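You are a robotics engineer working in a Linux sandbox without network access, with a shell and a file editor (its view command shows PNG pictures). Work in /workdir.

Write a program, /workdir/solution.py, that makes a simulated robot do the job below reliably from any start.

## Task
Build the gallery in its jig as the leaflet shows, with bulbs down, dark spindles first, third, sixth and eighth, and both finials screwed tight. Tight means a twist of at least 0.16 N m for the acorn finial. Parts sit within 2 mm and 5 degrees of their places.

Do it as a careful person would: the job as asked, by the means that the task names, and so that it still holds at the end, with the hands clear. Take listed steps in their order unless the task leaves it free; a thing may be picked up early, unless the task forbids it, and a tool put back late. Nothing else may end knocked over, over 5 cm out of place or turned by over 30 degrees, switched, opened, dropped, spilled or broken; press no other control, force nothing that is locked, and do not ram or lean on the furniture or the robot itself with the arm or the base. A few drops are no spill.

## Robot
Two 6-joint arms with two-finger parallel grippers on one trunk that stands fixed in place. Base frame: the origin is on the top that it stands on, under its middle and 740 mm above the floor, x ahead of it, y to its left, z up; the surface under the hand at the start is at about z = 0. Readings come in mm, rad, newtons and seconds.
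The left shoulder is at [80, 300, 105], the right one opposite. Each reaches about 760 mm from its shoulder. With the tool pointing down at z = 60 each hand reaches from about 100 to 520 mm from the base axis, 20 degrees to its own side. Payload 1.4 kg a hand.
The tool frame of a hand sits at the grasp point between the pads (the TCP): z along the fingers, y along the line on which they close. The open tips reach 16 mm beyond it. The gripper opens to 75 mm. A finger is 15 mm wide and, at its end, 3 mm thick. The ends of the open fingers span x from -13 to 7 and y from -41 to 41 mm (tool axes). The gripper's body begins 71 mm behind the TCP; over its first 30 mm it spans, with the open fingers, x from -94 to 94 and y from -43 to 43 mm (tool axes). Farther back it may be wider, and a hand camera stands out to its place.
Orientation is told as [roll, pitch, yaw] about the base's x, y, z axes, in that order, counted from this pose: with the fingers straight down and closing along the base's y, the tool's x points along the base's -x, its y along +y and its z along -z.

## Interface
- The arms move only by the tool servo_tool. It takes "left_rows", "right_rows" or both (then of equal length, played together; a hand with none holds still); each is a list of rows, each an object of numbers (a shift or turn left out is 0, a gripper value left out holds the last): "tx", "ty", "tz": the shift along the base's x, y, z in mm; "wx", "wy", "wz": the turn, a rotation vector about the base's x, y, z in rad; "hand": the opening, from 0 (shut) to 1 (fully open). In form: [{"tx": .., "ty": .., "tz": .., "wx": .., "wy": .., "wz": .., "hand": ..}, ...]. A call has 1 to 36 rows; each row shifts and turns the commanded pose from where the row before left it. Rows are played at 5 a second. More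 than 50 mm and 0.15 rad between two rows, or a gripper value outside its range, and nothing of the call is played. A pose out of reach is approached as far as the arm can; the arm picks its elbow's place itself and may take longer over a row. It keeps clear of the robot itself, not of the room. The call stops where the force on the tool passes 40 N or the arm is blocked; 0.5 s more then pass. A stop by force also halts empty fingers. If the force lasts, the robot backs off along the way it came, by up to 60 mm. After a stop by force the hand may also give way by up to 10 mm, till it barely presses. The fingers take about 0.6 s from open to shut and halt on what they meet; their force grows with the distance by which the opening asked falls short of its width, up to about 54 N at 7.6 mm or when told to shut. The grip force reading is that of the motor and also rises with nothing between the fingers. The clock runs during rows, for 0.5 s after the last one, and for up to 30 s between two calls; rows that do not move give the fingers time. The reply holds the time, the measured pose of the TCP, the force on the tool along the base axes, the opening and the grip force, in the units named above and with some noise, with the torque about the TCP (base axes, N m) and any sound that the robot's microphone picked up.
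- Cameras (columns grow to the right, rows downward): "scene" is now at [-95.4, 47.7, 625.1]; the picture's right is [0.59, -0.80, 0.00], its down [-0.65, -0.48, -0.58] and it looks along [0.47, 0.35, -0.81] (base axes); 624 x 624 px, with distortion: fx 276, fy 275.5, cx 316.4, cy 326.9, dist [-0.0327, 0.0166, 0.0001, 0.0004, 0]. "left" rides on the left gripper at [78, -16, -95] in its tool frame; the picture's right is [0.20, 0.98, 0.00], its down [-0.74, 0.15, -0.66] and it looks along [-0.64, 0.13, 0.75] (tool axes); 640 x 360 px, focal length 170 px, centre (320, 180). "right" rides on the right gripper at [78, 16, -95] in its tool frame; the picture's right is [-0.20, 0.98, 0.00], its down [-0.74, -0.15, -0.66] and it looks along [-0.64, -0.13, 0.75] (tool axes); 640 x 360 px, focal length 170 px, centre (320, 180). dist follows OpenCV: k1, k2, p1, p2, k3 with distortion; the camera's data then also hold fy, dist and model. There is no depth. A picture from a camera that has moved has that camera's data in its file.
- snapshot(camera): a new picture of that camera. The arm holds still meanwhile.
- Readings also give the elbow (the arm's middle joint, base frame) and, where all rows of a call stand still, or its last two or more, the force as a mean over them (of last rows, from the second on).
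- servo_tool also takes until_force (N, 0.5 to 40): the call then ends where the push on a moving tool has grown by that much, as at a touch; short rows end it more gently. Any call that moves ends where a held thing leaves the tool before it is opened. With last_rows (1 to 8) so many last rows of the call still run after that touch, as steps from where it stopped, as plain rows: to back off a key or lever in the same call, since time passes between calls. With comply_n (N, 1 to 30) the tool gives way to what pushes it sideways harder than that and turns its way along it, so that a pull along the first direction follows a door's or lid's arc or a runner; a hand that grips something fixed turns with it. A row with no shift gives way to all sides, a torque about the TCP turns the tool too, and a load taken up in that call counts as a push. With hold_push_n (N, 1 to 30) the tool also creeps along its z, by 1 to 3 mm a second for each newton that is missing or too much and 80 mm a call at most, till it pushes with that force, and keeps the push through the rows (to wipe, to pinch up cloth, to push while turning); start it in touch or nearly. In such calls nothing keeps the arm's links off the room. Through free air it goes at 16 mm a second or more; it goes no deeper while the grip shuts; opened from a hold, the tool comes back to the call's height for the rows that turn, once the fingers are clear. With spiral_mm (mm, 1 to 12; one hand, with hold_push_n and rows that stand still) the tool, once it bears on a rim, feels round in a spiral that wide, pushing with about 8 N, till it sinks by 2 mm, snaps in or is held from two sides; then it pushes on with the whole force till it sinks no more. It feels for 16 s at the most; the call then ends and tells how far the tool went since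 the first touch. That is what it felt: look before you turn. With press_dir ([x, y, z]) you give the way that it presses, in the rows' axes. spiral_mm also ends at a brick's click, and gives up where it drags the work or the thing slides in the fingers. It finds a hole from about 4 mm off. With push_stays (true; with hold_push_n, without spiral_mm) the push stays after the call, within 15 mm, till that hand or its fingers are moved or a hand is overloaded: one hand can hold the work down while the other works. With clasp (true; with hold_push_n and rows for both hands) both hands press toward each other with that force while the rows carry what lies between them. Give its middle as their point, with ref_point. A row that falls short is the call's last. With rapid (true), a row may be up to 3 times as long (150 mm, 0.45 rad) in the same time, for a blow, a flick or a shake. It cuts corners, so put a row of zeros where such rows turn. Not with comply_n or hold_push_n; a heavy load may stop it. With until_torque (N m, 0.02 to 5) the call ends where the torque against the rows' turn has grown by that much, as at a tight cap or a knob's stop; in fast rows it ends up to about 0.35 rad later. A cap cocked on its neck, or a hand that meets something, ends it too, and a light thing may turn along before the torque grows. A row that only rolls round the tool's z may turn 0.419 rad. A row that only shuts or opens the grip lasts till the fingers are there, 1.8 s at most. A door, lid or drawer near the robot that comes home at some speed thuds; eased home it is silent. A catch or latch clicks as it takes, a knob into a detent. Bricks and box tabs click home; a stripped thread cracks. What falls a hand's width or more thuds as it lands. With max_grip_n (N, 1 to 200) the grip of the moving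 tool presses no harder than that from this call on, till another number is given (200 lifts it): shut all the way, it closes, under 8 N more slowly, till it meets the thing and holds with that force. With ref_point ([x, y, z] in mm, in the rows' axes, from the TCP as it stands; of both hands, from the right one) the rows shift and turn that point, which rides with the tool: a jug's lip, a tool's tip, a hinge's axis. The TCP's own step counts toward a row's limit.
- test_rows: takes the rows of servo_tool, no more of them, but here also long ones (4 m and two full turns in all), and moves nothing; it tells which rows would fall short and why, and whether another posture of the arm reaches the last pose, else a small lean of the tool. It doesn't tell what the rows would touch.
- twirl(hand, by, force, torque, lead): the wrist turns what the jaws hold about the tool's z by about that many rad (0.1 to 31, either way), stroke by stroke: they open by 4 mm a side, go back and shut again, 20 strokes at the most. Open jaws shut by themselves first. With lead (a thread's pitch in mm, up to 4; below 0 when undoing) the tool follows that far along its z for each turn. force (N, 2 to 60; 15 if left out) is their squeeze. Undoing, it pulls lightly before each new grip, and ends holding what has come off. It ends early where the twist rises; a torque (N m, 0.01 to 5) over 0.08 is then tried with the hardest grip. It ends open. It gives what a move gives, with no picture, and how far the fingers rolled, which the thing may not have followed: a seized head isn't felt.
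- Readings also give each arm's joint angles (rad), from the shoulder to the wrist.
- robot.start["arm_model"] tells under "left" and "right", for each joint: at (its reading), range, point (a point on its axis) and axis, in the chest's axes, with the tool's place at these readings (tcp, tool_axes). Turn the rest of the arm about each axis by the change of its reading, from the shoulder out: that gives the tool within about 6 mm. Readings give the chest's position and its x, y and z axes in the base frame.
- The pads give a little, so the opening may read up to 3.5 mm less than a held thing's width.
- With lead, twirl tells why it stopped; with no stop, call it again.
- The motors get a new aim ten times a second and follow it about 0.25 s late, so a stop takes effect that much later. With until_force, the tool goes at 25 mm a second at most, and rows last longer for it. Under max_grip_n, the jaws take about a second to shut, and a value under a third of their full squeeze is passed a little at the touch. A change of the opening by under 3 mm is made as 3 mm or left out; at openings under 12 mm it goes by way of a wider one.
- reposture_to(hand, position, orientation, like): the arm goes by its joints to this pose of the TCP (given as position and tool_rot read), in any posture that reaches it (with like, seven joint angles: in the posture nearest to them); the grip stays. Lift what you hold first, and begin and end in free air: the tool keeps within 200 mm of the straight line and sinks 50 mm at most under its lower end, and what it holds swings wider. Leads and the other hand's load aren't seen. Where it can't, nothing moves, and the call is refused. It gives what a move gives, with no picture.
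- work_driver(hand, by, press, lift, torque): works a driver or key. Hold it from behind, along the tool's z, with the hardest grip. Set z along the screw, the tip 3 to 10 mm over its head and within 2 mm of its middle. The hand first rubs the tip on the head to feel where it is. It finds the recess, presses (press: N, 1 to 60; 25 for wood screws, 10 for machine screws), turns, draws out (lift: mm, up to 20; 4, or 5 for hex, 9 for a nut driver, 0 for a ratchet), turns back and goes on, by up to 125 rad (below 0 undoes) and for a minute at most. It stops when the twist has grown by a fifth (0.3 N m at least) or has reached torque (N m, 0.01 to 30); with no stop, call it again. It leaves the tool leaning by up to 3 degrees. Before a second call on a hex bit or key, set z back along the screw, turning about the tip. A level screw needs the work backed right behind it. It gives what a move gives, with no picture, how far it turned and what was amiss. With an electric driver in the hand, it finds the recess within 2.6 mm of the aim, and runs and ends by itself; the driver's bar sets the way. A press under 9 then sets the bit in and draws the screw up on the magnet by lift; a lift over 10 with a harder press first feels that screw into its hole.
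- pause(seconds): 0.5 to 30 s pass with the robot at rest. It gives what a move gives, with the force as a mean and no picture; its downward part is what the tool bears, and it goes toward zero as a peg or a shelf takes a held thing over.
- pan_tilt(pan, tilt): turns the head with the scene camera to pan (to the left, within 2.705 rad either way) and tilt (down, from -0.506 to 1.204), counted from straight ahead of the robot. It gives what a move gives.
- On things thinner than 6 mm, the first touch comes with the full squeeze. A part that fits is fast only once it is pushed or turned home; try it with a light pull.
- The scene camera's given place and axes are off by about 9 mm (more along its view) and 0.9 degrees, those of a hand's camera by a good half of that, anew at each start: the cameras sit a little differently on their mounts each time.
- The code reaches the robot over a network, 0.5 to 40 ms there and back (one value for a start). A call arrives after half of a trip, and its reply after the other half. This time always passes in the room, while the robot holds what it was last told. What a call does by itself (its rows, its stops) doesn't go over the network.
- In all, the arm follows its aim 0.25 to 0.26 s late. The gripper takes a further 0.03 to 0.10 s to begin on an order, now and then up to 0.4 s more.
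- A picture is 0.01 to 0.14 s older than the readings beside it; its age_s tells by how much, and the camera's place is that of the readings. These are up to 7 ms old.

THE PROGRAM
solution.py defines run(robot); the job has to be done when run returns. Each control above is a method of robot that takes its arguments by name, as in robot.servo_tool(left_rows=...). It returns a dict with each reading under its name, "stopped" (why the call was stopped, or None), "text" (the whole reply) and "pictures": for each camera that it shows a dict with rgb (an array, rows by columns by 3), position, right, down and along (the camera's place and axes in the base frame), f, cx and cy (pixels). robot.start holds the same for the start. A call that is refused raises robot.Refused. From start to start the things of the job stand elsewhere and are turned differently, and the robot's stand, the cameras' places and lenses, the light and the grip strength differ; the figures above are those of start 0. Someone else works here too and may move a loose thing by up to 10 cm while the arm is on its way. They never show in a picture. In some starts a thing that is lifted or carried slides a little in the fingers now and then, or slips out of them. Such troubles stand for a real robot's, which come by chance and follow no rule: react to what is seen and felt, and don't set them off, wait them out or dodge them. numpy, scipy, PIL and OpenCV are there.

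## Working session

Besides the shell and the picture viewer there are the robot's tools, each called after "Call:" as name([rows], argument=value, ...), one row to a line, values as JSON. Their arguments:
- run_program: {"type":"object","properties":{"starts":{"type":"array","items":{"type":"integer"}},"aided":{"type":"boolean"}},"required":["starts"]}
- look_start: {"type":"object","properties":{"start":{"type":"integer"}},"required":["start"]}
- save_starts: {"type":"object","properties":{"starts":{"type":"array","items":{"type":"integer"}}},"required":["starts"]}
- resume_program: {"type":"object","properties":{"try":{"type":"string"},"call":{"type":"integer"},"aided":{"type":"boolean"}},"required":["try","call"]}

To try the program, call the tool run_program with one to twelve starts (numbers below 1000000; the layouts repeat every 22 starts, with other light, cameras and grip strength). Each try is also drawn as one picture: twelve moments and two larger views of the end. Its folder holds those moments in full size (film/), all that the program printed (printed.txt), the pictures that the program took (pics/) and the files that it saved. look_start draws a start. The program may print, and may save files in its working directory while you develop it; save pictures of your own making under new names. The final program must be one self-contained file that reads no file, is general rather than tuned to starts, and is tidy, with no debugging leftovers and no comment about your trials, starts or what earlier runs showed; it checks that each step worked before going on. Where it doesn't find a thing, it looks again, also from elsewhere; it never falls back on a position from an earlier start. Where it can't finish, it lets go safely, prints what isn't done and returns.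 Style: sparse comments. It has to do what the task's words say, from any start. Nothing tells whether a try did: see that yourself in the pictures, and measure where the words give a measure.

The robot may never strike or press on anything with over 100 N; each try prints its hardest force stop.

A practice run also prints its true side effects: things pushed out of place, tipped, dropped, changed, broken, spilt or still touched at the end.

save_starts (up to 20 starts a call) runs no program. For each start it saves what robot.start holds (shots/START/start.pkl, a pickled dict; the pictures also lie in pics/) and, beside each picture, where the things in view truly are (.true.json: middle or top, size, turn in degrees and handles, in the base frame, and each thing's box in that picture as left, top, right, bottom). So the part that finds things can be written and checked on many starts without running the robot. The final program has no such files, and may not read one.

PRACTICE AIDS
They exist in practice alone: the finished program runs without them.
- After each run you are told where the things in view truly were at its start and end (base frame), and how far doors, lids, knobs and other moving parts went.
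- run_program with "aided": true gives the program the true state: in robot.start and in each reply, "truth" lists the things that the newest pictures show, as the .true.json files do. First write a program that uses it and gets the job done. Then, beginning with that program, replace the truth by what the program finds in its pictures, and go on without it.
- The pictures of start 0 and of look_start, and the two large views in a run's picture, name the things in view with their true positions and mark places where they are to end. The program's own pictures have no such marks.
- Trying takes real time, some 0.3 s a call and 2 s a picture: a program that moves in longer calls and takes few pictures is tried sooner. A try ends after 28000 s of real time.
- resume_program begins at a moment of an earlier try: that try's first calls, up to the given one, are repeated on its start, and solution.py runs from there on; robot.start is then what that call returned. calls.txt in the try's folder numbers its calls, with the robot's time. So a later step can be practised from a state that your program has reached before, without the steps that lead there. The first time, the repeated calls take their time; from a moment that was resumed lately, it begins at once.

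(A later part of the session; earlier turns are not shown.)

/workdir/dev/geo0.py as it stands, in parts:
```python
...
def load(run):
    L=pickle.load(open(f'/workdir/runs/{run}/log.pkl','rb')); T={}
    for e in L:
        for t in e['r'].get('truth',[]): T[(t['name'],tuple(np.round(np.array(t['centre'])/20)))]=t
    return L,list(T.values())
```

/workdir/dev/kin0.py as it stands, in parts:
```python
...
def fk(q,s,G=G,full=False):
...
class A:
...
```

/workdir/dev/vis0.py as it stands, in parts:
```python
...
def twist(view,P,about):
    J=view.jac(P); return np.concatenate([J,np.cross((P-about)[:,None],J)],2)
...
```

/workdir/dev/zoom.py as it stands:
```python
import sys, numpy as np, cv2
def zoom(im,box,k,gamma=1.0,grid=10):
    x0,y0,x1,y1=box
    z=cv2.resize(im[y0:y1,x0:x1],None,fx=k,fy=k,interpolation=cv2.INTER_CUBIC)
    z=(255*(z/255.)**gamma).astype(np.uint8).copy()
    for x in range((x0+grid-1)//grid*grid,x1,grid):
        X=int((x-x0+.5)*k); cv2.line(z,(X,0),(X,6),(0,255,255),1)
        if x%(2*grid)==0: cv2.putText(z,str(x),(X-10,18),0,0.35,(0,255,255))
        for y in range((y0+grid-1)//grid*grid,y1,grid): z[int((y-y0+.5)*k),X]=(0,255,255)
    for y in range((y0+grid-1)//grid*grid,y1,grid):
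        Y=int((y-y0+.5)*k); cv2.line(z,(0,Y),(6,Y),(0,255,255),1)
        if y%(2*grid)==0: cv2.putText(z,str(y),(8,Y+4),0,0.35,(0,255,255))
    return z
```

```bash
cd /workdir/dev; cat geo0.py; echo ------; cat err1.py; echo -----; cat fing0.py; echo ----; cat err0.py
```

```text
from vis0 import *
PAR=dict(jl=158.5,jw=100.,jh=26.,bh=34.5,bi=18.5,bo=31.5,be=145.5,bx=158.5,bs=110.,fl=145.,fw=18.,fh=20.,pitch=28.,hr=4.,rod=127.5,rr=3.,rh=106.,
 tl=145.,tw=15.,th=16.,thr=3.5,bdl=165.,bdw=145.,bdh=9.,rkl=105.,rkw=16.,rkh=21.,rkx=15.,
 s_t=4.5,s_c=8.5,s_top=78.5,s_sh=69.5,s_c0=59.,s_n=6.,s_nz=55.,s_b=8.5,s_bz=30.,s_b2=7.,s_b2z=44.,s_w=5.5,s_wz=17.,s_f=8.,s_fz=13.,
 p_r=12.,p_z=12.,p_w=9.,p_wz=15.,p_m=10.,p_h=3.5,f_r=14.,f_z=11.,f_b=12.,f_r1=12.5,f_z1=13.,f_r2=11.5,f_r3=8.5,f_r4=4.,f_h=3.)
def shapes(p,ref=None):
    g=type('g',(),p); S={}
    def mk(name,**k): S[name]=Shape(counts=ref[name].counts if ref else None,**k)
    bx=[((-g.jl,-g.jw,0),(g.jl,g.jw,g.jh))]; ln=[]
    for s in (-1,1):
        xs=sorted([s*g.be,s*g.bx]); bx.append(((xs[0],-g.bo,g.jh),(xs[1],g.bo,g.bh),0))
        for t in (-1,1):
            xs=sorted([s*g.bs,s*g.bx]); ys=sorted([t*g.bi,t*g.bo]); bx.append(((xs[0],ys[0],g.jh),(xs[1],ys[1],g.bh),0))
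            c=[(s*g.be,0),(s*g.be,t*g.bi),(s*g.bs,t*g.bi),(s*g.bs,t*g.bo),(s*g.bx,t*g.bo),(s*g.bx,0)]; nn=[(-s,0,0),(0,-t,0),(-s,0,0),(0,t,0),(s,0,0)]
            for a,b,n in zip(c,c[1:],nn):
                ln.append(((*a,g.bh),(*b,g.bh),n,(0,0,1))); ln.append(((*a,g.jh),(*b,g.jh),n,(0,0,-1)))
    mk('jig',boxes=bx,lines=ln)
    rodp=[(0,g.fh),(g.rr,g.fh),(g.rr,g.rh),(0,g.rh)]
    mk('foot',boxes=[((-g.fl,-g.fw,0),(g.fl,g.fw,g.fh))],holes=[((i-3.5)*g.pitch,0,g.fh,g.hr,1) for i in range(8)],lathes=[(s*g.rod,0,rodp) for s in (-1,1)])
    mk('top',boxes=[((-g.tl,-g.tw,0),(g.tl,g.tw,g.th))],holes=[(s*g.rod,0,g.th,g.thr,1) for s in (-1,1)])
    mk('board',boxes=[((-g.bdl,-g.bdw,0),(g.bdl,g.bdw,g.bdh))],step=9)
    mk('rack',boxes=[((-g.rkl,-g.rkw,g.bdh),(g.rkl,g.rkw,g.rkh))])
    mk('spindle',lathes=[(0,0,[(0,0),(g.s_t,0),(g.s_t,9),(g.s_f,9.01),(g.s_f,g.s_fz),(g.s_w,g.s_wz),(g.s_b,g.s_bz-4),(g.s_b,g.s_bz+4),(g.s_b2,g.s_b2z),(g.s_n,g.s_nz),(g.s_c,g.s_c0),(g.s_c,g.s_sh),(g.s_t,g.s_sh+.01),(g.s_t,g.s_top),(0,g.s_top)])])
    mk('post',lathes=[(0,0,[(0,0),(g.p_r,0),(g.p_r,g.p_z),(g.p_w,g.p_wz),(g.p_m,30),(g.p_w,60-g.p_wz),(g.p_r,60-g.p_z),(g.p_r,60),(0,60)])],holes=[(0,0,60,g.p_h,1),(0,0,0,g.p_h,-1)])
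    mk('finial',lathes=[(0,0,[(0,0),(g.f_b,0),(g.f_r,3),(g.f_r,g.f_z),(g.f_r1,g.f_z1),(g.f_r2,20),(g.f_r3,26),(g.f_r4,30.5),(0,32)])],holes=[(0,0,0,g.f_h,-1)])
    return S
def scene(truth,S,p):
    out=[]; sp={}
    for t in [t for t in truth if 'yaw' in t]:
        n=t['name']; c=np.array(t['centre']); R=Rz(np.radians(t['yaw'])); 
        if t['tilt']>3: continue
        if n=='gallery jig': out.append(['jig',R,c*[1,1,0]])
        if 'foot rail' in n: out.append(['foot',R,c*[1,1,0]+[0,0,p['bdh']]])
        if 'top rail' in n: out.append(['top',R,c*[1,1,0]+[0,0,p['bdh']]])
        if 'board' in n: out.append(['board',R@Rz(np.pi/2),c*[1,1,0]])
        if 'right' in n and 'board' in n:
            for y in (0,75): out.append(['rack',R@Rz(np.pi/2),c*[1,1,0]+R@Rz(np.pi/2)@[-p['rkx'],y,0]])
        if 'spindle' in n: out.append(['spindle',R,c*[1,1,0]+[0,0,p['rkh']-9]])
        if 'post' in n: out.append(['post',R,c*[1,1,0]+[0,0,p['bdh']]])
        if 'finial' in n: out.append(['finial',R,c*[1,1,0]+[0,0,p['bdh']]])
    return out
FING=np.array([(5,0,17),(-12,0,17),(5,3,17),(-12,3,17),(8,6,-10),(9,24,-50),(9,24,-68),(9,0,-68),(-45,0,-68),(-45,24,-68)],float)
def hand_mask(view,w,s):
    C=np.array([[0.2046*s,0.9788,0],[-0.7393,0.1544*s,-0.6555],[-0.6416,0.1344*s,0.7551]]); c0=np.array([78,-16*s,-95.])
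    parts=[FING*[1,t,1]+[0,t*w/2,0] for t in (-1,1)]+[np.array([(x,y,z) for x in (5,-90) for y in (-48,48) for z in (-66,-125)]),np.array([(x,y+w/2,z) for x in (10,-10) for y in (-38,24) for z in (-60,-72)])]
    for X in parts:
        v=(X-c0)@C.T; u=view.pp+view.f*v[:,:2]/np.maximum(v[:,2:],5); cv2.fillConvexPoly(view.mask,cv2.convexHull(u.astype(np.int32)),1)
    view.mask=cv2.dilate(view.mask,np.ones((21,21),np.uint8))
def load(run):
    L=pickle.load(open(f'/workdir/runs/{run}/log.pkl','rb')); T={}
    for e in L:
        for t in e['r'].get('truth',[]): T[(t['name'],tuple(np.round(np.array(t['centre'])/20)))]=t
    return L,list(T.values())
------
import sys; sys.path.insert(0,'/workdir/dev')
from geo0 import *
np.set_printoptions(precision=2,suppress=True,linewidth=220)
D=pickle.load(open('/tmp/ba.pkl','rb'))
def grav(q,s=1):
    p,R,P,A=fk(q,s,full=True); com=[(P[1]+P[2])/2,(P[2]+P[3])/2,(P[3]+P[4])/2,P[4]+R[:,2]*20,p+R@[-40,0,-85]]; m=[1.47,.98,.47,.4,.7]
    return np.array([sum(A[j]@np.cross(com[k]-P[j],[0,0,-9.81e-3*m[k]]) for k in range(5) if k+1>=j) for j in range(6)])
for run in (0,1):
    V=[v for v in D['views'] if v.run==run and v.inl>.55]; rows=[]
    for v in V:
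        q=q6(v.e['last'],'left'); p,R,P,A=fk(q,1,full=True); c=v.c0
        J=np.vstack([np.cross(A,c-P).T,A.T]); y=np.r_[v.c+[0,0,1.7]-v.c0,Ro.from_matrix(v.R@v.R0.T).as_rotvec()]
        M=np.block([[R,np.zeros((3,3))],[np.zeros((3,3)),R]])
        B=np.block([[np.eye(3),np.cross(np.eye(3),c-P[0]).T],[np.zeros((3,3)),np.eye(3)]])
        Lk=np.vstack([np.array([unit(P[2]-P[1]),unit(P[3]-P[2]),unit(P[4]-P[3])]).T,np.zeros((3,3))])
        rows.append(dict(q=q,J=J,y=y,M=M,B=B,g=grav(q),Lk=Lk,C=np.linalg.inv(v.H)))
    def fit(name,f):
        Hs=[f(r) for r in rows]; W=np.r_[[1]*3,[250]*3]; A=np.vstack([h*W[:,None] for h in Hs]); b=np.concatenate([r['y']*W for r in rows]); w=np.ones(len(b))
        for it in range(10):
            x=np.linalg.lstsq(np.vstack([A*w[:,None],np.eye(A.shape[1])*.02]),np.r_[b*w,np.zeros(A.shape[1])],rcond=None)[0]; res=(b-A@x); w=1/np.sqrt(1+res**2)
        res=res.reshape(-1,6); print(run,name,'rms',1.48*np.median(abs(res),0)*[1,1,1,4,4,4]); print('     ',x); return res/W
    mm=np.r_[[1]*3,[1e-3]*3]
    prev=rows[0]['q']; sg=np.zeros(6)
    for r in rows:
        d=r['q']-prev; sg=np.where(abs(d)>.02,np.sign(d),sg); r['sg']=sg; prev=r['q']
    base=lambda r:np.c_[r['J']*1e-3,r['M']*mm,r['B']*mm]
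    fit('base',base)
    fit('base+flex',lambda r:np.c_[base(r),(r['J']*r['g'])[:,1:]*1e-3])
    fit('base+flex+dir',lambda r:np.c_[base(r),(r['J']*r['g'])[:,1:]*1e-3,r['J']*r['sg']*1e-3])
    fit('base+flex+gsign',lambda r:np.c_[base(r),(r['J']*r['g'])[:,1:]*1e-3,(r['J']*np.tanh(r['g']/.03))[:,3:]*1e-3])
    fit('base+flex+scale',lambda r:np.c_[base(r),(r['J']*r['g'])[:,1:]*1e-3,r['J']*r['q']*1e-3])
    fit('base+flex+trunk',lambda r:np.c_[base(r),(r['J']*r['g'])[:,1:]*1e-3,r['B'][:,3:5]*r['g'][1]*np.array([np.sin(r['q'][0]),np.cos(r['q'][0])])*1e-3])
    res=fit('base+flex',lambda r:np.c_[base(r),(r['J']*r['g'])[:,1:]*1e-3])
    if run==1:
      for r,e in list(zip(rows,res))[8::1]:
        Wi=np.linalg.inv(r['C']+np.diag(np.r_[[.2]*3,[.0005]*3]**2)); dq=np.linalg.solve(r['J'].T@Wi@r['J']+np.eye(6)*1e4,r['J'].T@Wi@e)
        print(r['sg'].astype(int),r['g'][3:],(dq*1e3).round(0),(e*[1,1,1,1e3,1e3,1e3]).round(1))
-----
import sys; sys.path.insert(0,'/workdir/dev')
from geo0 import *
from zoom import zoom
from scipy.optimize import least_squares
np.set_printoptions(precision=2,suppress=True,linewidth=220)
pics=[]; ms={1:[],-1:[]}
for k,run in enumerate(('006_start6','006_start3')):
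    L,_=load(run)
    for e in L:
        if e.get('snap')=='left':
            pics.append((k,1,e['last']['left_grip_width'],e['r']['pictures']['left']))
            c=e['r']['pictures']['left']; R=rot(e['last']['left_tool_rot']); ms[1].append(np.r_[R.T@(c['position']-e['last']['left_position']),R.T@c['right'],R.T@c['down'],R.T@c['along']])
print(np.round(np.mean(ms[1],0),4).tolist())
n=2
for st in range(40):
    p=pickle.load(open(f'/workdir/shots/{st}/start.pkl','rb'))
    for h,s in (('left',1),('right',-1)): pics.append((n,s,75.,p['pictures'][h])); n+=1
m=np.mean(ms[1],0); C0=Ro.from_matrix(m[3:].reshape(3,3).T).as_matrix(); c0=m[:3]
def nominal(s): 
    F=np.diag([1,s,1.]); return c0*[1,s,1],F@C0@np.diag([s,1,1.])
V=np.array([(6,0,16),(5.5,2.2,16),(6,6,-6),(8,24,-51),(-11,0,16),(-20,0,0),(-50,4,-60),(6,4,-51)],float)
SEG=[(1,2,0),(2,3,0),(4,5,1),(5,6,1),(0,7,2),(0,1,3)]
M=np.zeros((n,6)); M[0]=[2.3,-3,-2.7,0,.003,0]; M[1]=[-2,-5,2.2,.0065,-.0026,0]
views=[View(p[3]) for p in pics]
def pts(V,w,s,cy):
    P=[];T=[]
    for t in (-1,1):
        for a,b,kind in SEG:
            inner=t*cy<w/2+1
            if kind==1 and not t*cy<w/2-5 or kind==2 and t*cy<w/2+3: continue
            if kind in(1,2) and w<12: continue
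            A,B=V[a]*[1,t,1]+[0,t*w/2,0],V[b]*[1,t,1]+[0,t*w/2,0]; fr=np.linspace(.12,.88,8) if kind!=3 else [.5]
            if (a,b)==(5,6): fr=np.linspace(.05,.6,8)
            for f in fr: P.append(A+(B-A)*f); T.append(B-A)
    return np.array(P),unit(np.array(T))
def setcam(v,k,s):
    c,C=nominal(s); v.c=c+M[k,:3]; v.R=expm(M[k,3:])@C
# coarse start
rng=np.random.default_rng(0)
for v,(k,s,w,_) in zip(views,pics):
    if k<2: continue
    setcam(v,k,s); P,T=pts(V,w,s,v.c[1]); u,_=v.project(P); nn=unit((np.cross(T,P-v.c)@v.R)[:,:2]); J=-twist(v,P,v.c); b=np.round(np.arctan2(nn[:,1],nn[:,0])/np.pi*8).astype(int)%8
    sg=np.r_[3,3,3,.006,.006,.006]; D=rng.normal(size=(3000,6))*sg
    for i,bl in enumerate((2,1.5,1)):
        E=edge_maps(v,bl); U=u+(D@J.reshape(-1,6).T).reshape(len(D),-1,2)+.5; sc=E[b,np.clip(U[...,1],0,359).astype(int),U[...,0].astype(int)].mean(1)-.003*((D/sg)**2).sum(1)
        best=D[np.argsort(-sc)[:30]]; D=np.repeat(best,30,0); D=D+rng.normal(size=D.shape)*sg*.25*.6**i
    M[k]=best[0]
nv=V.size; N=nv+6*n; V0=V.copy(); sv=np.full(V.shape,6.); sv[0,1]=sv[4,1]=.3; sv[0,2]=sv[1,2]=sv[4,2]=.2; sv[2,2]=3; sv[3,2]=sv[5,2]=sv[6,2]=sv[7,2]=.5
sm=np.tile(np.r_[3,3,3,.006,.006,.006],(n,1)); M0=np.zeros((n,6)); M0[:2]=M[:2]; sm[:2]=[.4,3,.4,.001,.001,.01]
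for it,reach in enumerate((5,4,3,3,2.5,2,2,1.5,1.5,1.5)):
    sg=np.r_[sv.ravel(),sm.ravel()]; H=np.diag(1/sg**2); g=-np.r_[(V-V0).ravel(),(M-M0).ravel()]/sg**2; R=[]
    for v,(k,s,w,_) in zip(views,pics):
        setcam(v,k,s); P,T=pts(V,w,s,v.c[1]); u,_=v.project(P); nn=unit((np.cross(T,P-v.c)@v.R)[:,:2]); d,e=v.seek(u,nn,np.zeros(len(u)),reach)
        J3=(nn[:,:,None]*v.jac(P)).sum(1); J=np.zeros((len(P),nv+6)); J[:,nv:]=-(nn[:,:,None]*twist(v,P,v.c)).sum(1)
        for j in range(nv):
            V2=V.copy(); V2.flat[j]+=1; J[:,j]=((pts(V2,w,s,v.c[1])[0]-P)*J3).sum(1)
        W=(e>.03)*e/(e+.1)/(1+(d/(reach*.3))**2)/.5**2*(.1 if k<2 and w>74 else 1); ix=np.r_[:nv,nv+6*k:nv+6*k+6]
        H[np.ix_(ix,ix)]+=J.T@(W[:,None]*J); g[ix]+=J.T@(W*d); R.append(np.median(abs(d)))
    dx=np.linalg.solve(H,g); V+=dx[:nv].reshape(V.shape); M+=dx[nv:].reshape(n,6)
print(np.mean(R)); print(V); print(M[:2]*[1,1,1,1e3,1e3,1e3]); print(M[2::2].mean(0),M[3::2].mean(0),M[2:].std(0)*[1,1,1,1e3,1e3,1e3])
ims=[]
for i in (9,13,-1):
    v=views[i]; k,s,w,_=pics[i]; P,T=pts(V,w,s,v.c[1]); u,_=v.project(P); z=zoom(v.rgb,(180,130,470,300),3,.7)
    for a in u: cv2.circle(z,tuple((((a-[180,130])+.5)*3*16).astype(int)),16,(255,0,255),-1,cv2.LINE_AA,4)
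    ims.append(z)
cv2.imwrite('/tmp/m.png',np.hstack(ims[::2])[...,::-1])
----
import sys; sys.path.insert(0,'/workdir/dev')
from geo0 import *
np.set_printoptions(precision=2,suppress=True,linewidth=220)
D=pickle.load(open('/tmp/ba.pkl','rb'))
def grav(q,s=1):
    p,R,P,A=fk(q,s,full=True); com=[(P[1]+P[2])/2,(P[2]+P[3])/2,(P[3]+P[4])/2,P[4]+R[:,2]*20,p+R@[-40,0,-85]]; m=[1.47,.98,.47,.4,.7]
    return np.array([sum(A[j]@np.cross(com[k]-P[j],[0,0,-9.81e-3*m[k]]) for k in range(5) if k+1>=j) for j in range(6)])
for run in (0,1):
    V=[v for v in D['views'] if v.run==run and v.inl>.55]; rows=[]
    for v in V:
        q=q6(v.e['last'],'left'); p,R,P,A=fk(q,1,full=True); c=v.c0
        J=np.vstack([np.cross(A,c-P).T,A.T]); y=np.r_[v.c+[0,0,1.7]-v.c0,Ro.from_matrix(v.R@v.R0.T).as_rotvec()]
        M=np.block([[R,np.zeros((3,3))],[np.zeros((3,3)),R]])
        B=np.block([[np.eye(3),np.cross(np.eye(3),c-P[0]).T],[np.zeros((3,3)),np.eye(3)]])
        Lk=np.vstack([np.array([unit(P[2]-P[1]),unit(P[3]-P[2]),unit(P[4]-P[3])]).T,np.zeros((3,3))])
        rows.append(dict(q=q,J=J,y=y,M=M,B=B,g=grav(q),Lk=Lk,C=np.linalg.inv(v.H)))
    def fit(name,f):
        Hs=[f(r) for r in rows]; W=np.r_[[1]*3,[250]*3]; A=np.vstack([h*W[:,None] for h in Hs]); b=np.concatenate([r['y']*W for r in rows]); w=np.ones(len(b))
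        for it in range(10):
            x=np.linalg.lstsq(np.vstack([A*w[:,None],np.eye(A.shape[1])*.02]),np.r_[b*w,np.zeros(A.shape[1])],rcond=None)[0]; res=(b-A@x); w=1/np.sqrt(1+res**2)
        res=res.reshape(-1,6); print(run,name,'rms',1.48*np.median(abs(res),0)*[1,1,1,4,4,4]); print('     ',x); return res/W
    mm=np.r_[[1]*3,[1e-3]*3]
    fit('off+mount',lambda r:np.c_[r['J']*1e-3,r['M']*mm])
    fit('+flex',lambda r:np.c_[r['J']*1e-3,r['M']*mm,(r['J']*r['g'])[:,1:]*1e-3])
    res=fit('+flex+sign',lambda r:np.c_[r['J']*1e-3,r['M']*mm,(r['J']*r['g'])[:,1:]*1e-3,(r['J']*np.tanh(r['g']/.05))[:,3:]*1e-3])
    fit('+flex+base+links',lambda r:np.c_[r['J']*1e-3,r['M']*mm,(r['J']*r['g'])[:,1:]*1e-3,r['B']*mm,r['Lk']])
    res=fit('off+mount',lambda r:np.c_[r['J']*1e-3,r['M']*mm]); prev=rows[0]['q']
    if run==0:
      for r,e in list(zip(rows,res))[::1]:
        Wi=np.linalg.inv(r['C']+np.diag(np.r_[[.3]*3,[.001]*3]**2)); dq=np.linalg.solve(r['J'].T@Wi@r['J']+np.eye(6)*1e3,r['J'].T@Wi@e)
        print(r['q'],np.sign(np.round(r['q']-prev,2)).astype(int),r['g'][1:],(dq*1e3).round(0)); prev=r['q']
```

View /workdir/start0/pics/000_scene.png

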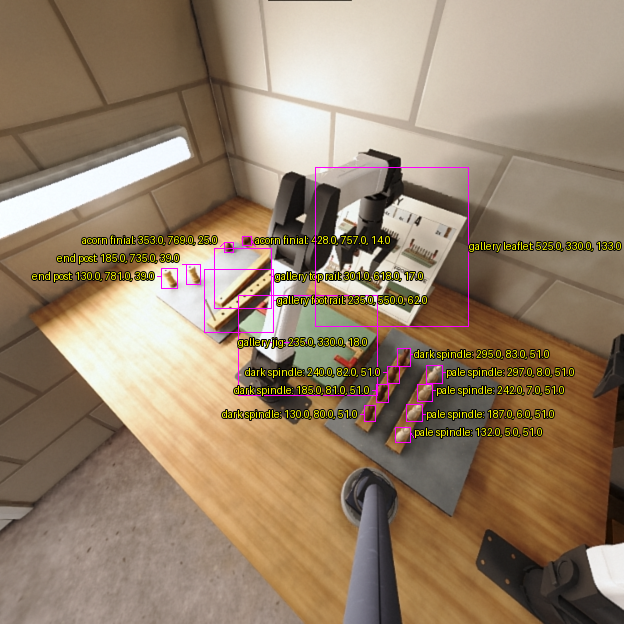

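```bash
cd /workdir; cat solution.py | tail -30; ls shots/1 shots/1/pics runs/006_start6 | head -40; python -c "
import json,glob
for st in (1,):
    f=sorted(glob.glob(f'shots/{st}/pics/*.true.json'))
    for g in f:
        print(g)
    T=json.load(open([g for g in f if 'scene' in g][0]))
    for t in (T if isinstance(T,list) else T['things']): print(t)
"; cat dev/mont.py dev/zoom.py
```

```text
    a=A(robot,'left'); b=A(robot,'right'); rng=np.random.default_rng(1)
    T={t['name']:t for t in robot.start['truth']}
    jx=T['gallery jig']['centre'][0]
    a.to([350,300,200],[0,-0.45,0]); b.to([350,-300,250],[0,-0.6,0])
    if jx>300:
        pose_to(b,[350,-30,330],ori(1.2,0.85,0.3))
        for roll,hand in ((0,1),(0,0.3),(0.8,0.3),(1.57,0.3),(1.57,1),(-1.57,1)):
            pose_to(a,[350,70,190],ori(-0.6,0.35,roll+0.6 if abs(roll+0.6)<2 else 2.0),hand=hand,hold=3); a.snap('right'); a.snap()
        a.to([350,300,200],[0,-0.45,0],hand=1); b.to([350,-300,250],[0,-0.6,0])
    for w in (0,0.1,0.2,0.3,0.45,0.6,0.8,1):
        a.line(a.p,hand=w,hold=3); a.snap()
    n=0; last=None
    cands=[]
    while len(cands)<45:
        az=rng.uniform(-0.9,1.3); r=rng.uniform(170,480); z=rng.uniform(150,260) if rng.random()<0.7 else rng.uniform(135,150)
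        p=np.array([60+r*np.cos(az),300+r*np.sin(az),z])
        R=ori(az+rng.uniform(-1,1),rng.uniform(0,0.55),rng.uniform(-1.8,1.8))
        q=ik(p,R,1)
        if p[0]>jx+90 or not ok(q,0.05) or (p+R@[78,-16,-95])[2]<190: continue
        cands.append(q)
    cands.sort(key=lambda q:q[0]+0.25*q[5])
    for q in cands:
        q0=ik(a.p,a.R,1); 
        zs=[fk(q0+(q-q0)*t,1)[0] for t in np.linspace(0,1,20)]
        if min(z[2] for z in zs)<133 or max(z[0] for z in zs)>jx+120: print('skip'); continue
        a.joint(q,hold=2); a.snap()
    pose_to(a,[150,520,330],ori(1.2,0.9))
    for pan,tilt in ((0.9,0.8),(0.3,0.95),(-0.3,0.95)):
        robot.pan_tilt(pan=pan,tilt=tilt); a.snap('scene')
    dump()
runs/006_start6:
calls.txt
film
film.png
log.pkl
pics
printed.txt
solution.py

shots/1:
pics
start.pkl

shots/1/pics:
000_left.json
000_left.png
000_left.true.json
000_right.json
000_right.png
000_right.true.json
000_scene.json
000_scene.png
000_scene.true.json
shots/1/pics/000_left.true.json
shots/1/pics/000_right.true.json
shots/1/pics/000_scene.true.json
{'name': 'gallery jig', 'centre': [335.0, 330.0, 18.0], 'size': [317.0, 200.0, 36.0], 'yaw': -90.0, 'tilt': 0, 'foot_top_z': [0.0, 36.0], 'box': [265, 324, 385, 410]}
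{'name': 'gallery foot rail', 'centre': [335.0, 550.0, 62.0], 'size': [290.0, 36.0, 106.0], 'yaw': 0.0, 'tilt': 0, 'foot_top_z': [9.0, 115.0], 'box': [237, 320, 274, 356]}
{'name': 'gallery top rail', 'centre': [294.0, 627.0, 17.0], 'size': [290.0, 30.0, 16.0], 'yaw': 4.0, 'tilt': 0, 'foot_top_z': [9.0, 25.0], 'box': [215, 302, 273, 354]}
{'name': 'end post', 'centre': [279.0, 749.0, 39.0], 'size': [24.0, 24.0, 60.0], 'yaw': -148.0, 'tilt': 0, 'foot_top_z': [9.0, 69.0], 'box': [217, 300, 227, 317]}
{'name': 'end post', 'centre': [346.0, 820.0, 11.0], 'size': [24.0, 24.0, 60.0], 'yaw': 1.0, 'tilt': 90, 'foot_top_z': [-5.0, 27.0], 'box': [219, 292, 234, 303]}
{'name': 'dark spindle', 'centre': [235.0, 90.0, 51.0], 'size': [17.0, 17.0, 79.0], 'yaw': -90.0, 'tilt': 0, 'foot_top_z': [12.0, 90.0], 'box': [375, 411, 386, 428]}
{'name': 'dark spindle', 'centre': [290.0, 90.0, 51.0], 'size': [17.0, 17.0, 79.0], 'yaw': -90.0, 'tilt': 0, 'foot_top_z': [12.0, 90.0], 'box': [385, 394, 396, 412]}
{'name': 'dark spindle', 'centre': [345.0, 90.0, 51.0], 'size': [17.0, 17.0, 79.0], 'yaw': -90.0, 'tilt': 0, 'foot_top_z': [12.0, 90.0], 'box': [394, 379, 405, 397]}
{'name': 'dark spindle', 'centre': [400.0, 90.0, 51.0], 'size': [17.0, 17.0, 79.0], 'yaw': -90.0, 'tilt': 0, 'foot_top_z': [12.0, 90.0], 'box': [402, 366, 412, 383]}
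{'name': 'pale spindle', 'centre': [235.0, 15.0, 51.0], 'size': [17.0, 17.0, 79.0], 'yaw': -90.0, 'tilt': 0, 'foot_top_z': [12.0, 90.0], 'box': [403, 429, 416, 446]}
{'name': 'pale spindle', 'centre': [290.0, 15.0, 51.0], 'size': [17.0, 17.0, 79.0], 'yaw': -90.0, 'tilt': 0, 'foot_top_z': [12.0, 90.0], 'box': [412, 411, 425, 428]}
{'name': 'pale spindle', 'centre': [345.0, 15.0, 51.0], 'size': [17.0, 17.0, 79.0], 'yaw': -90.0, 'tilt': 0, 'foot_top_z': [12.0, 90.0], 'box': [420, 394, 433, 412]}
{'name': 'pale spindle', 'centre': [400.0, 15.0, 51.0], 'size': [17.0, 17.0, 79.0], 'yaw': -90.0, 'tilt': 0, 'foot_top_z': [12.0, 90.0], 'box': [427, 380, 440, 396]}
{'name': 'acorn finial', 'centre': [381.0, 683.0, 25.0], 'size': [28.0, 28.0, 32.0], 'yaw': 93.0, 'tilt': 0, 'foot_top_z': [9.0, 41.0], 'box': [252, 301, 260, 309]}
{'name': 'acorn finial', 'centre': [483.0, 766.0, 25.0], 'size': [28.0, 28.0, 32.0], 'yaw': 1.0, 'tilt': 0, 'foot_top_z': [9.0, 41.0], 'box': [256, 281, 264, 289]}
{'name': 'gallery leaflet', 'centre': [625.0, 330.0, 133.0], 'size': [420.0, 193.0, 265.0], 'yaw': -90.0, 'tilt': 0, 'foot_top_z': [0.0, 265.0], 'box': [326, 226, 453, 353]}
import sys
from PIL import Image, ImageDraw
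def mont(files,out,cols=2,scale=1.0,rot=True,crop=None):
    ims=[]
    for f in files:
        im=Image.open(f).convert('RGB')
        if crop: im=im.crop(crop)
        if rot and 'scene' not in f: im=im.rotate(180)
        im=im.resize((int(im.width*scale),int(im.height*scale)),Image.BICUBIC)
        ImageDraw.Draw(im).text((3,3),f.split('/')[-1],fill=(255,0,255))
        ims.append(im)
    w=max(i.width for i in ims);h=max(i.height for i in ims)
    W=Image.new('RGB',(w*cols,h*((len(ims)+cols-1)//cols)))
    for i,im in enumerate(ims): W.paste(im,((i%cols)*w,(i//cols)*h))
    W.save(out)
if __name__=='__main__':
    import argparse
    p=argparse.ArgumentParser(); p.add_argument('files',nargs='+'); p.add_argument('-o',default='/tmp/m.png'); p.add_argument('-c',type=int,default=2); p.add_argument('-s',type=float,default=1); p.add_argument('-n',action='store_true'); p.add_argument('--crop',default=None)
    a=p.parse_args(); mont(a.files,a.o,a.c,a.s,not a.n,tuple(map(int,a.crop.split(','))) if a.crop else None)
import sys, numpy as np, cv2
def zoom(im,box,k,gamma=1.0,grid=10):
    x0,y0,x1,y1=box
    z=cv2.resize(im[y0:y1,x0:x1],None,fx=k,fy=k,interpolation=cv2.INTER_CUBIC)
    z=(255*(z/255.)**gamma).astype(np.uint8).copy()
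    for x in range((x0+grid-1)//grid*grid,x1,grid):
        X=int((x-x0+.5)*k); cv2.line(z,(X,0),(X,6),(0,255,255),1)
        if x%(2*grid)==0: cv2.putText(z,str(x),(X-10,18),0,0.35,(0,255,255))
        for y in range((y0+grid-1)//grid*grid,y1,grid): z[int((y-y0+.5)*k),X]=(0,255,255)
    for y in range((y0+grid-1)//grid*grid,y1,grid):
        Y=int((y-y0+.5)*k); cv2.line(z,(0,Y),(6,Y),(0,255,255),1)
        if y%(2*grid)==0: cv2.putText(z,str(y),(8,Y+4),0,0.35,(0,255,255))
    return z
```

```bash
mkdir -p /workdir/src; cd /workdir/src; df -h /workdir | tail -1; free -g | head -2
cat > a_geometry.py <<'EOF'
"""Builds the spindle gallery in its jig. Lengths are in mm, angles in rad."""
from functools import lru_cache
from itertools import product

import cv2
import numpy as np

EYE = np.eye(3)
X, Y, Z = EYE


# ---------------------------------------------------------------- poses

def norm(v):
    return np.linalg.norm(v, axis=-1)


def unit(v):
    v = np.asarray(v, float)
    return v / np.maximum(norm(v), 1e-9)[..., None]


def turn(w):
    return cv2.Rodrigues(np.array(w, float))[0]


def pose(p=(0, 0, 0), R=EYE):
    T = np.eye(4)
    T[:3, :3], T[:3, 3] = R, p
    return T


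def spin(w):
    return pose(R=turn(w))


def flat(x, y, z, yaw=0.0):
    return pose((x, y, z), turn(Z * yaw))


def inv(T):
    return pose(-T[:3, 3] @ T[:3, :3], T[:3, :3].T)


def carry(T, points):
    return np.asarray(points, float) @ T[:3, :3].T + T[:3, 3]


def shifted(T, by):
    return pose(T[:3, 3] + by, T[:3, :3])


def nudged(T, twist):
    return pose(T[:3, 3] + twist[:3], turn(twist[3:]) @ T[:3, :3])


def gap(A, B):
    """The twist that nudges A to B."""
    return np.r_[B[:3, 3] - A[:3, 3], cv2.Rodrigues(B[:3, :3] @ A[:3, :3].T)[0].ravel()]


def lever(r):
    """Moves a twist to a point that lies r away."""
    M = np.eye(6)
    M[:3, 3:] = [[0, r[2], -r[1]], [-r[2], 0, r[0]], [r[1], -r[0], 0]]
    return M


def both(R):
    return np.kron(np.eye(2), R)


def swing(a, b):
    """The shortest turn from direction a to direction b."""
    c = np.cross(a, b)
    return turn(unit(c) * np.arctan2(norm(c), np.dot(a, b)))


def lean(T):
    return np.arccos(np.clip(T[2, 2], -1, 1))


def heading(v):
    return np.arctan2(v[1], v[0])


# ---------------------------------------------------------------- shapes

class Shape:
    """Boxes and turned profiles, with the edges that a camera sees of them."""
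    RIM, HOLE, CREASE = 0, 1, 2

    def __init__(self, boxes=(), blocks=(), lathes=(), holes=(), lines=(), drums=(), step=6.0):
        self.boxes = [np.array(b, float) for b in (*boxes, *blocks)]
        self.lathes = [(x * X + y * Y, np.array(profile, float)) for x, y, profile in lathes]
        self.step, marks, bands = step, [], []
        for box, i, a, b in product(self.boxes[:len(boxes)], range(3), (0, 1), (0, 1)):
            j, k = (i + 1) % 3, (i + 2) % 3
            ends = box.copy()
            ends[:, j], ends[:, k] = box[a, j], box[b, k]
            marks += self.line(*ends, EYE[j] * (2 * a - 1), EYE[k] * (2 * b - 1))
        for line in lines:
            marks += self.line(*np.array(line, float))
        for x, y, z, r, up in holes:
            marks += self.ring(np.array([x, y, z]), r, (0, up), (0, up), self.HOLE)
        for centre, profile in self.lathes:
            steps = np.diff(profile, axis=0)
            normals = unit(steps[:, ::-1] * [1, -1])
            for i, n in enumerate(normals):
                if i and np.linalg.det(normals[i - 1:i + 1]) > 0.7:
                    marks += self.ring(centre + Z * profile[i, 1], profile[i, 0], normals[i - 1], n, self.RIM)
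                count = int(np.ceil(norm(steps[i]) / 3)) if n[0] > 0.2 else 0
                bands += [[*centre[:2], *(profile[i] + steps[i] * (k + 0.5) / count), *n] for k in range(count)]
        self.marks, self.bands = np.array(marks).reshape(-1, 13), np.array(bands).reshape(-1, 6)
        self.solids = np.array([[*b.mean(0), *(b[1] - b[0]) / 2, 0] for b in self.boxes]
                               + [[x, y, (lo + hi) / 2, r, r, (hi - lo) / 2, 1] for x, y, r, lo, hi in drums])
        rounds = [(x, y, z, r) for x, y, r, lo, hi in drums for z in np.linspace(lo, hi, int((hi - lo) / 10) + 2)]
        self.cloud = np.array([m[:3] for m in marks if self.boxes] + [
            (x + r * np.cos(a), y + r * np.sin(a), z) for x, y, z, r in rounds for a in np.arange(6) * np.pi / 3])
        self.middle = (self.cloud.min(0) + self.cloud.max(0)) / 2
        self.radius = norm(self.cloud - self.middle).max()

    def line(self, p, q, a, b):
        length = norm(q - p)
        count = int(max(1, min(length, 9 * np.sqrt(length)) / self.step))
        return [[*(p + (q - p) * (k + 0.5) / count), *unit(q - p), *a, *b, self.RIM] for k in range(count)]

    def ring(self, centre, r, a, b, kind):
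        count = int(np.clip(r * 2.2, 10, 24))
        sense = a[1] if kind == self.HOLE else 1
        spokes = [turn(Z * (k + 0.5) * 2 * np.pi / count)[:, 0] for k in range(count)]
        return [[*(centre + r * e), *np.cross(Z, e) * sense, *(a[0] * e + a[1] * Z), *(b[0] * e + b[1] * Z), kind]
                for e in spokes]

    def edges(self, eye):
        """Edge points that face the eye, the normals of their sight planes, and their kinds."""
        points, tangent, a, b = np.split(self.marks[:, :12], 4, axis=1)
        kind, sight = self.marks[:, 12].astype(int), unit(eye - points)
        fa, fb, normal = (sight * a).sum(1), (sight * b).sum(1), unit(np.cross(tangent, sight))
        normal[(kind == self.RIM) & ((normal * (a + b)).sum(1) < 0)] *= -1
        facing = np.maximum(fa, fb) > np.where(kind == self.HOLE, 0.25, 0.08)
        kind[(kind == self.RIM) & (np.minimum(fa, fb) > 0)] = self.CREASE
        out = [(points[facing], normal[facing], kind[facing])]
        x, y, r, z, nr, nz = self.bands.T
        c = (nr * r + nz * (z - eye[2])) / (nr * np.hypot(eye[0] - x, eye[1] - y) + 1e-9)
        ok = np.abs(c) < 0.95
        for side in (-1, 1):
            f = np.arctan2(eye[1] - y, eye[0] - x) + side * np.arccos(np.clip(c, -1, 1))
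            out.append((np.c_[x + r * np.cos(f), y + r * np.sin(f), z][ok],
                        np.c_[nr * np.cos(f), nr * np.sin(f), nz][ok], np.full(ok.sum(), self.RIM)))
        return [np.concatenate(part) for part in zip(*out)]

    def hides(self, eye, points, grow=-0.25):
        far, ray = norm(points - eye) - 0.5, unit(points - eye)
        ray[np.abs(ray) < 1e-9] = 1e-9
        hidden = np.zeros(len(points), bool)
        for lo, hi in self.boxes:
            a, b = (lo - grow - eye) / ray, (hi + grow - eye) / ray
            enter, leave = np.minimum(a, b).max(1), np.maximum(a, b).min(1)
            hidden |= (enter < leave) & (enter < far) & (leave > 0)
        for centre, profile in self.lathes:
            e, level = eye - centre, ray[:, 0] ** 2 + ray[:, 1] ** 2
            mid = -(ray[:, :2] @ e[:2]) / level
            half = np.sqrt(np.maximum(((profile[:, 0].max() + grow) ** 2 - e[:2] @ e[:2]) / level + mid ** 2, 0))
            a, b = (profile[0, 1] - grow - e[2]) / ray[:, 2], (profile[-1, 1] + grow - e[2]) / ray[:, 2]
            enter = np.maximum(np.maximum(mid - half, np.minimum(a, b)), 0)
            leave = np.minimum(np.minimum(mid + half, np.maximum(a, b)), far)
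            i = np.nonzero(enter < leave)[0]
            if len(i):
                depth = enter[i, None] + (leave - enter)[i, None] * np.linspace(0.02, 0.98, 14)
                p = e + depth[..., None] * ray[i, None]
                wall = np.interp(p[..., 2], profile[1:-1, 1], profile[1:-1, 0]) + grow
                hidden[i] |= (norm(p[..., :2]) < wall).any(1)
        return hidden


JIG_TOP, BOARD_TOP, RACK_TOP = 26.0, 9.0, 21.0
FOOT_HIGH, TOP_HIGH, POST_HIGH, ROD_HIGH, TENON = 20.0, 16.0, 60.0, 106.0, 9.0
HOLES = (np.arange(8) - 3.5) * 28
RODS = (-127.0, 127.0)
RACK_HOLES = list(product((-100, -45, 10, 65), (0, 75)))


def slab(x, y, lo, hi):
    return (-x, -y, lo), (x, y, hi)


def jig_shape():
    top, inner, outer, tip, end, back = 34.5, 18.4, 31.3, 109.5, 145.5, 158.5
    blocks, lines = [], []
    for s, t in product((-1, 1), (-1, 1)):
        for a, b in (((tip, inner), (back, outer)), ((end, 0), (back, inner))):
            blocks.append(np.sort([(s * a[0], t * a[1], JIG_TOP), (s * b[0], t * b[1], top)], axis=0))
        path = np.array([(end, 0), (end, inner), (tip, inner), (tip, outer), (back, outer), (back, 0)]) * [s, t]
        for a, b, n in zip(path, path[1:], (-s * X, -t * Y, -s * X, t * Y, s * X)):
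            lines += [((*a, top), (*b, top), n, Z), ((*a, JIG_TOP), (*b, JIG_TOP), n, -Z)]
    return Shape(boxes=[slab(back, 100, 0, JIG_TOP)], blocks=blocks, lines=lines)


BOARD = slab(164.7, 144.7, 0, BOARD_TOP)
ROD = [(0, 20), (2.7, 20), (2.7, 105.5), (0, 105.5)]
SPINDLE = [(0, 0), (3.9, 0), (3.9, 9), (7.3, 9.01), (7.3, 13.8), (4.4, 17.8), (8.1, 23.6), (8.1, 31.6), (6.4, 42),
           (4.7, 49), (6.2, 54.5), (6.9, 58.7), (6.9, 68.9), (3.9, 68.91), (3.9, 77.3), (0, 77.3)]
POST = [(0, 0), (11.7, 0), (11.7, 12.4), (9.3, 15), (9.7, 30), (9.3, 45), (11.7, 47.6), (11.7, 59.8), (0, 59.8)]
FINIAL = [(0, 0), (11.7, 0), (13.7, 3), (13.7, 13.3), (12.4, 15), (11.2, 20), (9, 26), (3.5, 30.5), (0, 32)]
SHAPES = {
    'jig': jig_shape(),
    'board': Shape(boxes=[BOARD], step=9),
    'stand': Shape(boxes=[BOARD] + [((-124.6, y - 16, BOARD_TOP), (90, y + 16, RACK_TOP)) for y in (0, 75)], step=8),
    'foot rail': Shape(boxes=[slab(144.9, 17.6, 0, 19.7)], lathes=[(x, 0, ROD) for x in RODS],
                       holes=[(x, 0, FOOT_HIGH, 4.1, 1) for x in HOLES], drums=[(x, 0, 3, 20, ROD_HIGH) for x in RODS]),
    'top rail': Shape(boxes=[slab(144.7, 14.4, 0, 15.7)], holes=[(x, 0, TOP_HIGH, 3, 1) for x in RODS]),
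    'spindle': Shape(lathes=[(0, 0, SPINDLE)], drums=[(0, 0, 4.2, 0, 78), (0, 0, 7.3, 9, 69), (0, 0, 8.5, 22, 38)]),
    'post': Shape(lathes=[(0, 0, POST)], holes=[(0, 0, POST_HIGH, 3, 1), (0, 0, 0, 3, -1)], drums=[(0, 0, 12, 0, 60)]),
    'finial': Shape(lathes=[(0, 0, FINIAL)], holes=[(0, 0, 0, 3, -1)],
                    drums=[(0, 0, 14, 0, 15), (0, 0, 11.5, 15, 24), (0, 0, 7, 24, 32)]),
}


EOF
cat > b_kinematics.py <<'EOF'
# ---------------------------------------------------------------- arm geometry

LOW = np.array([-2.583, -1.535, 0.035, -1.535, 0.035, -2.059])
HIGH = np.array([3.019, 2.059, 3.054, 1.535, 3.106, 2.059])
SHOULDER, UPPER, FORE, CRANK, WRIST = np.array([20.0, 0, 105]), 264.0, 245.0, 60.0, 74.0
TOOL = np.array([44.0, 0, 166.3])
MASSES = np.array([1.47, 0.98, 0.47, 0.4, 0.7])
DOWN = np.diag([-1.0, 1, -1])

# A finger's corners in the tool frame, y counted outward from its gripping face.
FINGER_TIP = np.array([(3.6, -0.6, 16), (6.0, 2.5, 16), (-2.2, 0, 16), (-2.2, 3, 16), (-16.8, 0.2, 0.5), (-16.8, 5, 0.5),
                       (6.5, 7.5, -12.8), (6.5, 1, -12.8), (-28.4, 1, -12.8), (-28.4, 7.5, -12.8)])
FINGER_ROOT = np.vstack([FINGER_TIP[-4:], [(6.6, 23.5, -51), (6.5, 3.2, -51), (8, 25, -72), (8, 3, -72),
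                                           (-69.7, 3.8, -60), (-69.7, 24, -60)]])
FINGER_FRONT = np.array([(6.04, 2.53, 15.87), (6.5, 7.48, -12.75), (6.65, 23.5, -51)])
FINGER_BACK = np.array([(-2.23, 0.03, 16), (-16.8, 0.22, 0.47), (-51, 2.5, -38.8)])
FINGER_INNER = np.array([(3.58, -0.58, 15.86), (6.46, 3.16, -51)])
PALM = np.array(list(product((-94, 8), (-48, 48), (-60, -125))), float)
FULL_OPEN = 75.0


def base_of(side):
    return np.array([60.0, 300 * side, 0])


def chain(q, side):
    """The tool's pose, and a point and a direction on each joint's axis."""
    R = turn(Z * -side * q[0])
    points, axes = [base_of(side)], [Z * -side]
    for link, angle in zip((SHOULDER, UPPER * Z, FORE * Z - CRANK * X), q[1:4]):
        points.append(points[-1] + R @ link)
        axes.append(R[:, 1])
        R = R @ turn(Y * angle)
    points += [points[-1] + WRIST * R[:, 2]] * 2
    axes.append(-side * R[:, 0])
    R = R @ turn(X * -side * (q[4] - np.pi / 2))
    axes.append(-side * R[:, 2])
    R = R @ turn(Z * -side * q[5])
    return pose(points[-1] + R @ TOOL, R), np.array(points), np.array(axes)


def joints(T, side):
    """Joint angles for a tool pose; a pose too far away gets a straight elbow beyond its limit."""
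    w = T[:3, 3] - T[:3, :3] @ TOOL - base_of(side)
    M = turn(Z * -heading(w)) @ T[:3, :3]
    pitch, yaw = np.arctan2(M[0, 2], M[2, 2]), np.arcsin(np.clip(-M[1, 2], -1, 1))
    pitch = (pitch + 1) % (2 * np.pi) - 1
    N = turn(X * -yaw) @ turn(Y * -pitch) @ M
    x = np.hypot(w[0], w[1]) - SHOULDER[0] - WRIST * np.sin(pitch)
    z = w[2] - SHOULDER[2] - WRIST * np.cos(pitch)
    fore = np.hypot(FORE, CRANK)
    c = (x * x + z * z - UPPER ** 2 - fore ** 2) / (2 * UPPER * fore)
    bend = np.arccos(np.clip(c, -1, 1))
    q1 = np.arctan2(x, z) - np.arctan2(fore * np.sin(bend), UPPER + fore * np.cos(bend))
    q2 = bend + np.arctan2(CRANK, FORE) if c < 0.98 else -1.0
    return np.array([-side * heading(w), q1, q2, pitch - q1 - q2, np.pi / 2 - side * yaw, -side * heading(N[:, 0])])


def leeway(q):
    return min((q - LOW).min(), (HIGH - q).min())


def gravity(T, points, axes):
    """The torque of the arm's own weight on each joint, in N m."""
    centres = np.vstack([(points[1:4] + points[2:5]) / 2, points[4] + 20 * T[:3, 2], carry(T, (-40, 0, -85))])
    out = np.zeros(6)
    for j in range(1, 6):
        arm = MASSES[j - 1:] @ (centres[j - 1:] - points[j])
        out[j] = 9.81e-3 * (axes[j, 1] * arm[0] - axes[j, 0] * arm[1])
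    return out


def lens_mount(side):
    axes = np.array([(0.2033 * side, 0.9791, 0), (-0.7385, 0.1532 * side, -0.6566), (-0.6428, 0.1336 * side, 0.7543)])
    u, _, v = np.linalg.svd(axes.T)
    return pose((77.88, -16.12 * side, -94.85), u @ v)


def on_finger(points, sign, width):
    return (points + Y * width / 2) * [1, sign, 1]


@lru_cache(None)
def hand_balls(side, width):
    """Balls (x, y, z, radius) in the tool frame that cover the hand."""
    finger = []
    for z in (14.5, 11, 7, 3, -2, -7, -13, -20, -28, -37, -47, -58):
        thick = np.interp(-z, (-16, 12.8, 51), (3, 7.5, 23.5))
        back = np.interp(-z, (-16, -0.5, 60), (-5, -18, -70)) + thick / 2
        front = 7 - thick / 2
        finger += [(x, thick / 2, z, thick * 0.55) for x in np.linspace(back, front, int((front - back) / thick * 1.3) + 2)]
    finger = np.array(finger)
    balls = [np.c_[on_finger(finger[:, :3], sign, width), finger[:, 3]] for sign in (-1, 1)]
    balls.append([(x, y, z, 17) for x in np.linspace(-80, -5, 5) for y in (-32, -11, 11, 32) for z in (-76, -98)])
    balls.append([(78, -16 * side, -97, 23), (50, -10 * side, -108, 18), (25, -5 * side, -112, 18)])
    balls.append([(-44, 0, z, 38) for z in (-125, -150, -175)])
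    return np.vstack(balls)


def arm_balls(points, axes):
    links = [points[k] + (points[k + 1] - points[k]) * f for k in (2, 3) for f in (0, 0.25, 0.5, 0.75)]
    motor = [points[4] + axes[4] * d for d in (-65, -30, 30, 65)]
    return np.vstack([np.c_[links, np.full(8, 45)], np.c_[motor, np.full(4, 36)]])


EOF
cd /workdir; cat > /tmp/t.py <<'EOF'
import sys,time; sys.path.insert(0,'/workdir/dev')
exec(open('/workdir/src/a_geometry.py').read()); exec(open('/workdir/src/b_kinematics.py').read())
import kin0
rng=np.random.default_rng(0)
for s in (1,-1):
  for k in range(3):
    q=rng.uniform([-1,0,.8,0,.8,-2],[1,1,2,1.5,2.3,2]); T,P,A=chain(q,s); p,R=kin0.fk(q,s); print(abs(T[:3,3]-p).max(),abs(T[:3,:3]-R).max(),abs(joints(T,s)-q).max(),gravity(T,P,A).round(2))
t=time.time()
for i in range(1000): joints(T,s)
print(time.time()-t); t=time.time()
for i in range(1000): chain(q,s)
print(time.time()-t, hand_balls(1,30).shape)
for k,s in SHAPES.items(): print(k,s.marks.shape,s.bands.shape,s.cloud.shape,s.radius)
EOF
python /tmp/t.py; python - <<'EOF'
import pickle
L=pickle.load(open('/workdir/runs/006_start6/log.pkl','rb'))
e=[x for x in L if 'snap' in x][10]
print({k:v for k,v in e['r']['pictures']['left'].items() if k!='rgb'})
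print(e['last']['text']); print({k:v for k,v in e['last'].items() if k not in('text','truth')})
EOF
head -20 runs/006_start6/calls.txt | cut -c1-200; ls runs/006_start6/pics | head -5; du -sh runs/*
```

```text
/dev/vda        252G  2.1G   80G   3% /
               total        used        free      shared  buff/cache   available
Mem:               3           0           3           0           0           3
0.0 5.551115123125783e-17 1.3322676295501878e-15 [ 0.    7.61  5.34  1.41  0.1  -0.02]
5.684341886080802e-14 2.220446049250313e-16 2.220446049250313e-16 [ 0.    9.78  4.1  -0.65 -0.27 -0.02]
0.0 0.0 3.3306690738754696e-16 [ 0.    6.75  6.46  1.39 -0.12  0.  ]
1.1368683772161603e-13 1.1102230246251565e-16 4.996003610813204e-16 [ 0.    9.41  5.92  1.58  0.02 -0.02]
4.263256414560601e-14 2.220446049250313e-16 2.220446049250313e-16 [ 0.    6.43  3.24 -1.05 -0.11  0.01]
5.684341886080802e-14 2.220446049250313e-16 5.551115123125783e-16 [ 0.    8.82  5.6   1.03 -0.02  0.01]
0.04192614555358887
0.05909252166748047 (174, 4)
jig (396, 13) (0, 6) (396, 3) 187.9315034793262
board (144, 13) (0, 6) (144, 3) 219.23544421466158
stand (328, 13) (0, 6) (328, 3) 219.31753235890648
foot rail (252, 13) (58, 6) (372, 3) 154.92984347762055
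top rail (144, 13) (0, 6) (144, 3) 145.47183791029795
spindle (51, 13) (31, 6) (120, 3) 39.22550190883477
post (68, 13) (26, 6) (48, 3) 32.31098884280702
finial (34, 13) (17, 6) (42, 3) 21.2602916254693
1 1.6 s servo_tool
2 3.3 s servo_tool
3 6.3 s servo_tool
4 8.6 s servo_tool
5 8.7 s snapshot
6 8.7 s snapshot
7 10.5 s servo_tool
8 10.5 s snapshot
9 10.6 s snapshot
10 12.9 s servo_tool
11 12.9 s snapshot
12 13.0 s snapshot
13 15.2 s servo_tool
14 15.2 s snapshot
15 15.2 s snapshot
16 17.0 s servo_tool
17 17.0 s snapshot
18 17.1 s snapshot
19 22.6 s servo_tool
20 22.7 s snapshot
000_left.json
000_left.png
000_right.json
000_right.png
000_scene.json
1.2M	runs/002_start1
8.8M	runs/004_start1
5.0M	runs/005_start1
62M	runs/006_start3
74M	runs/006_start6Traceback (most recent call last):
  File "<stdin>", line 4, in <module>
KeyError: 'left'
```

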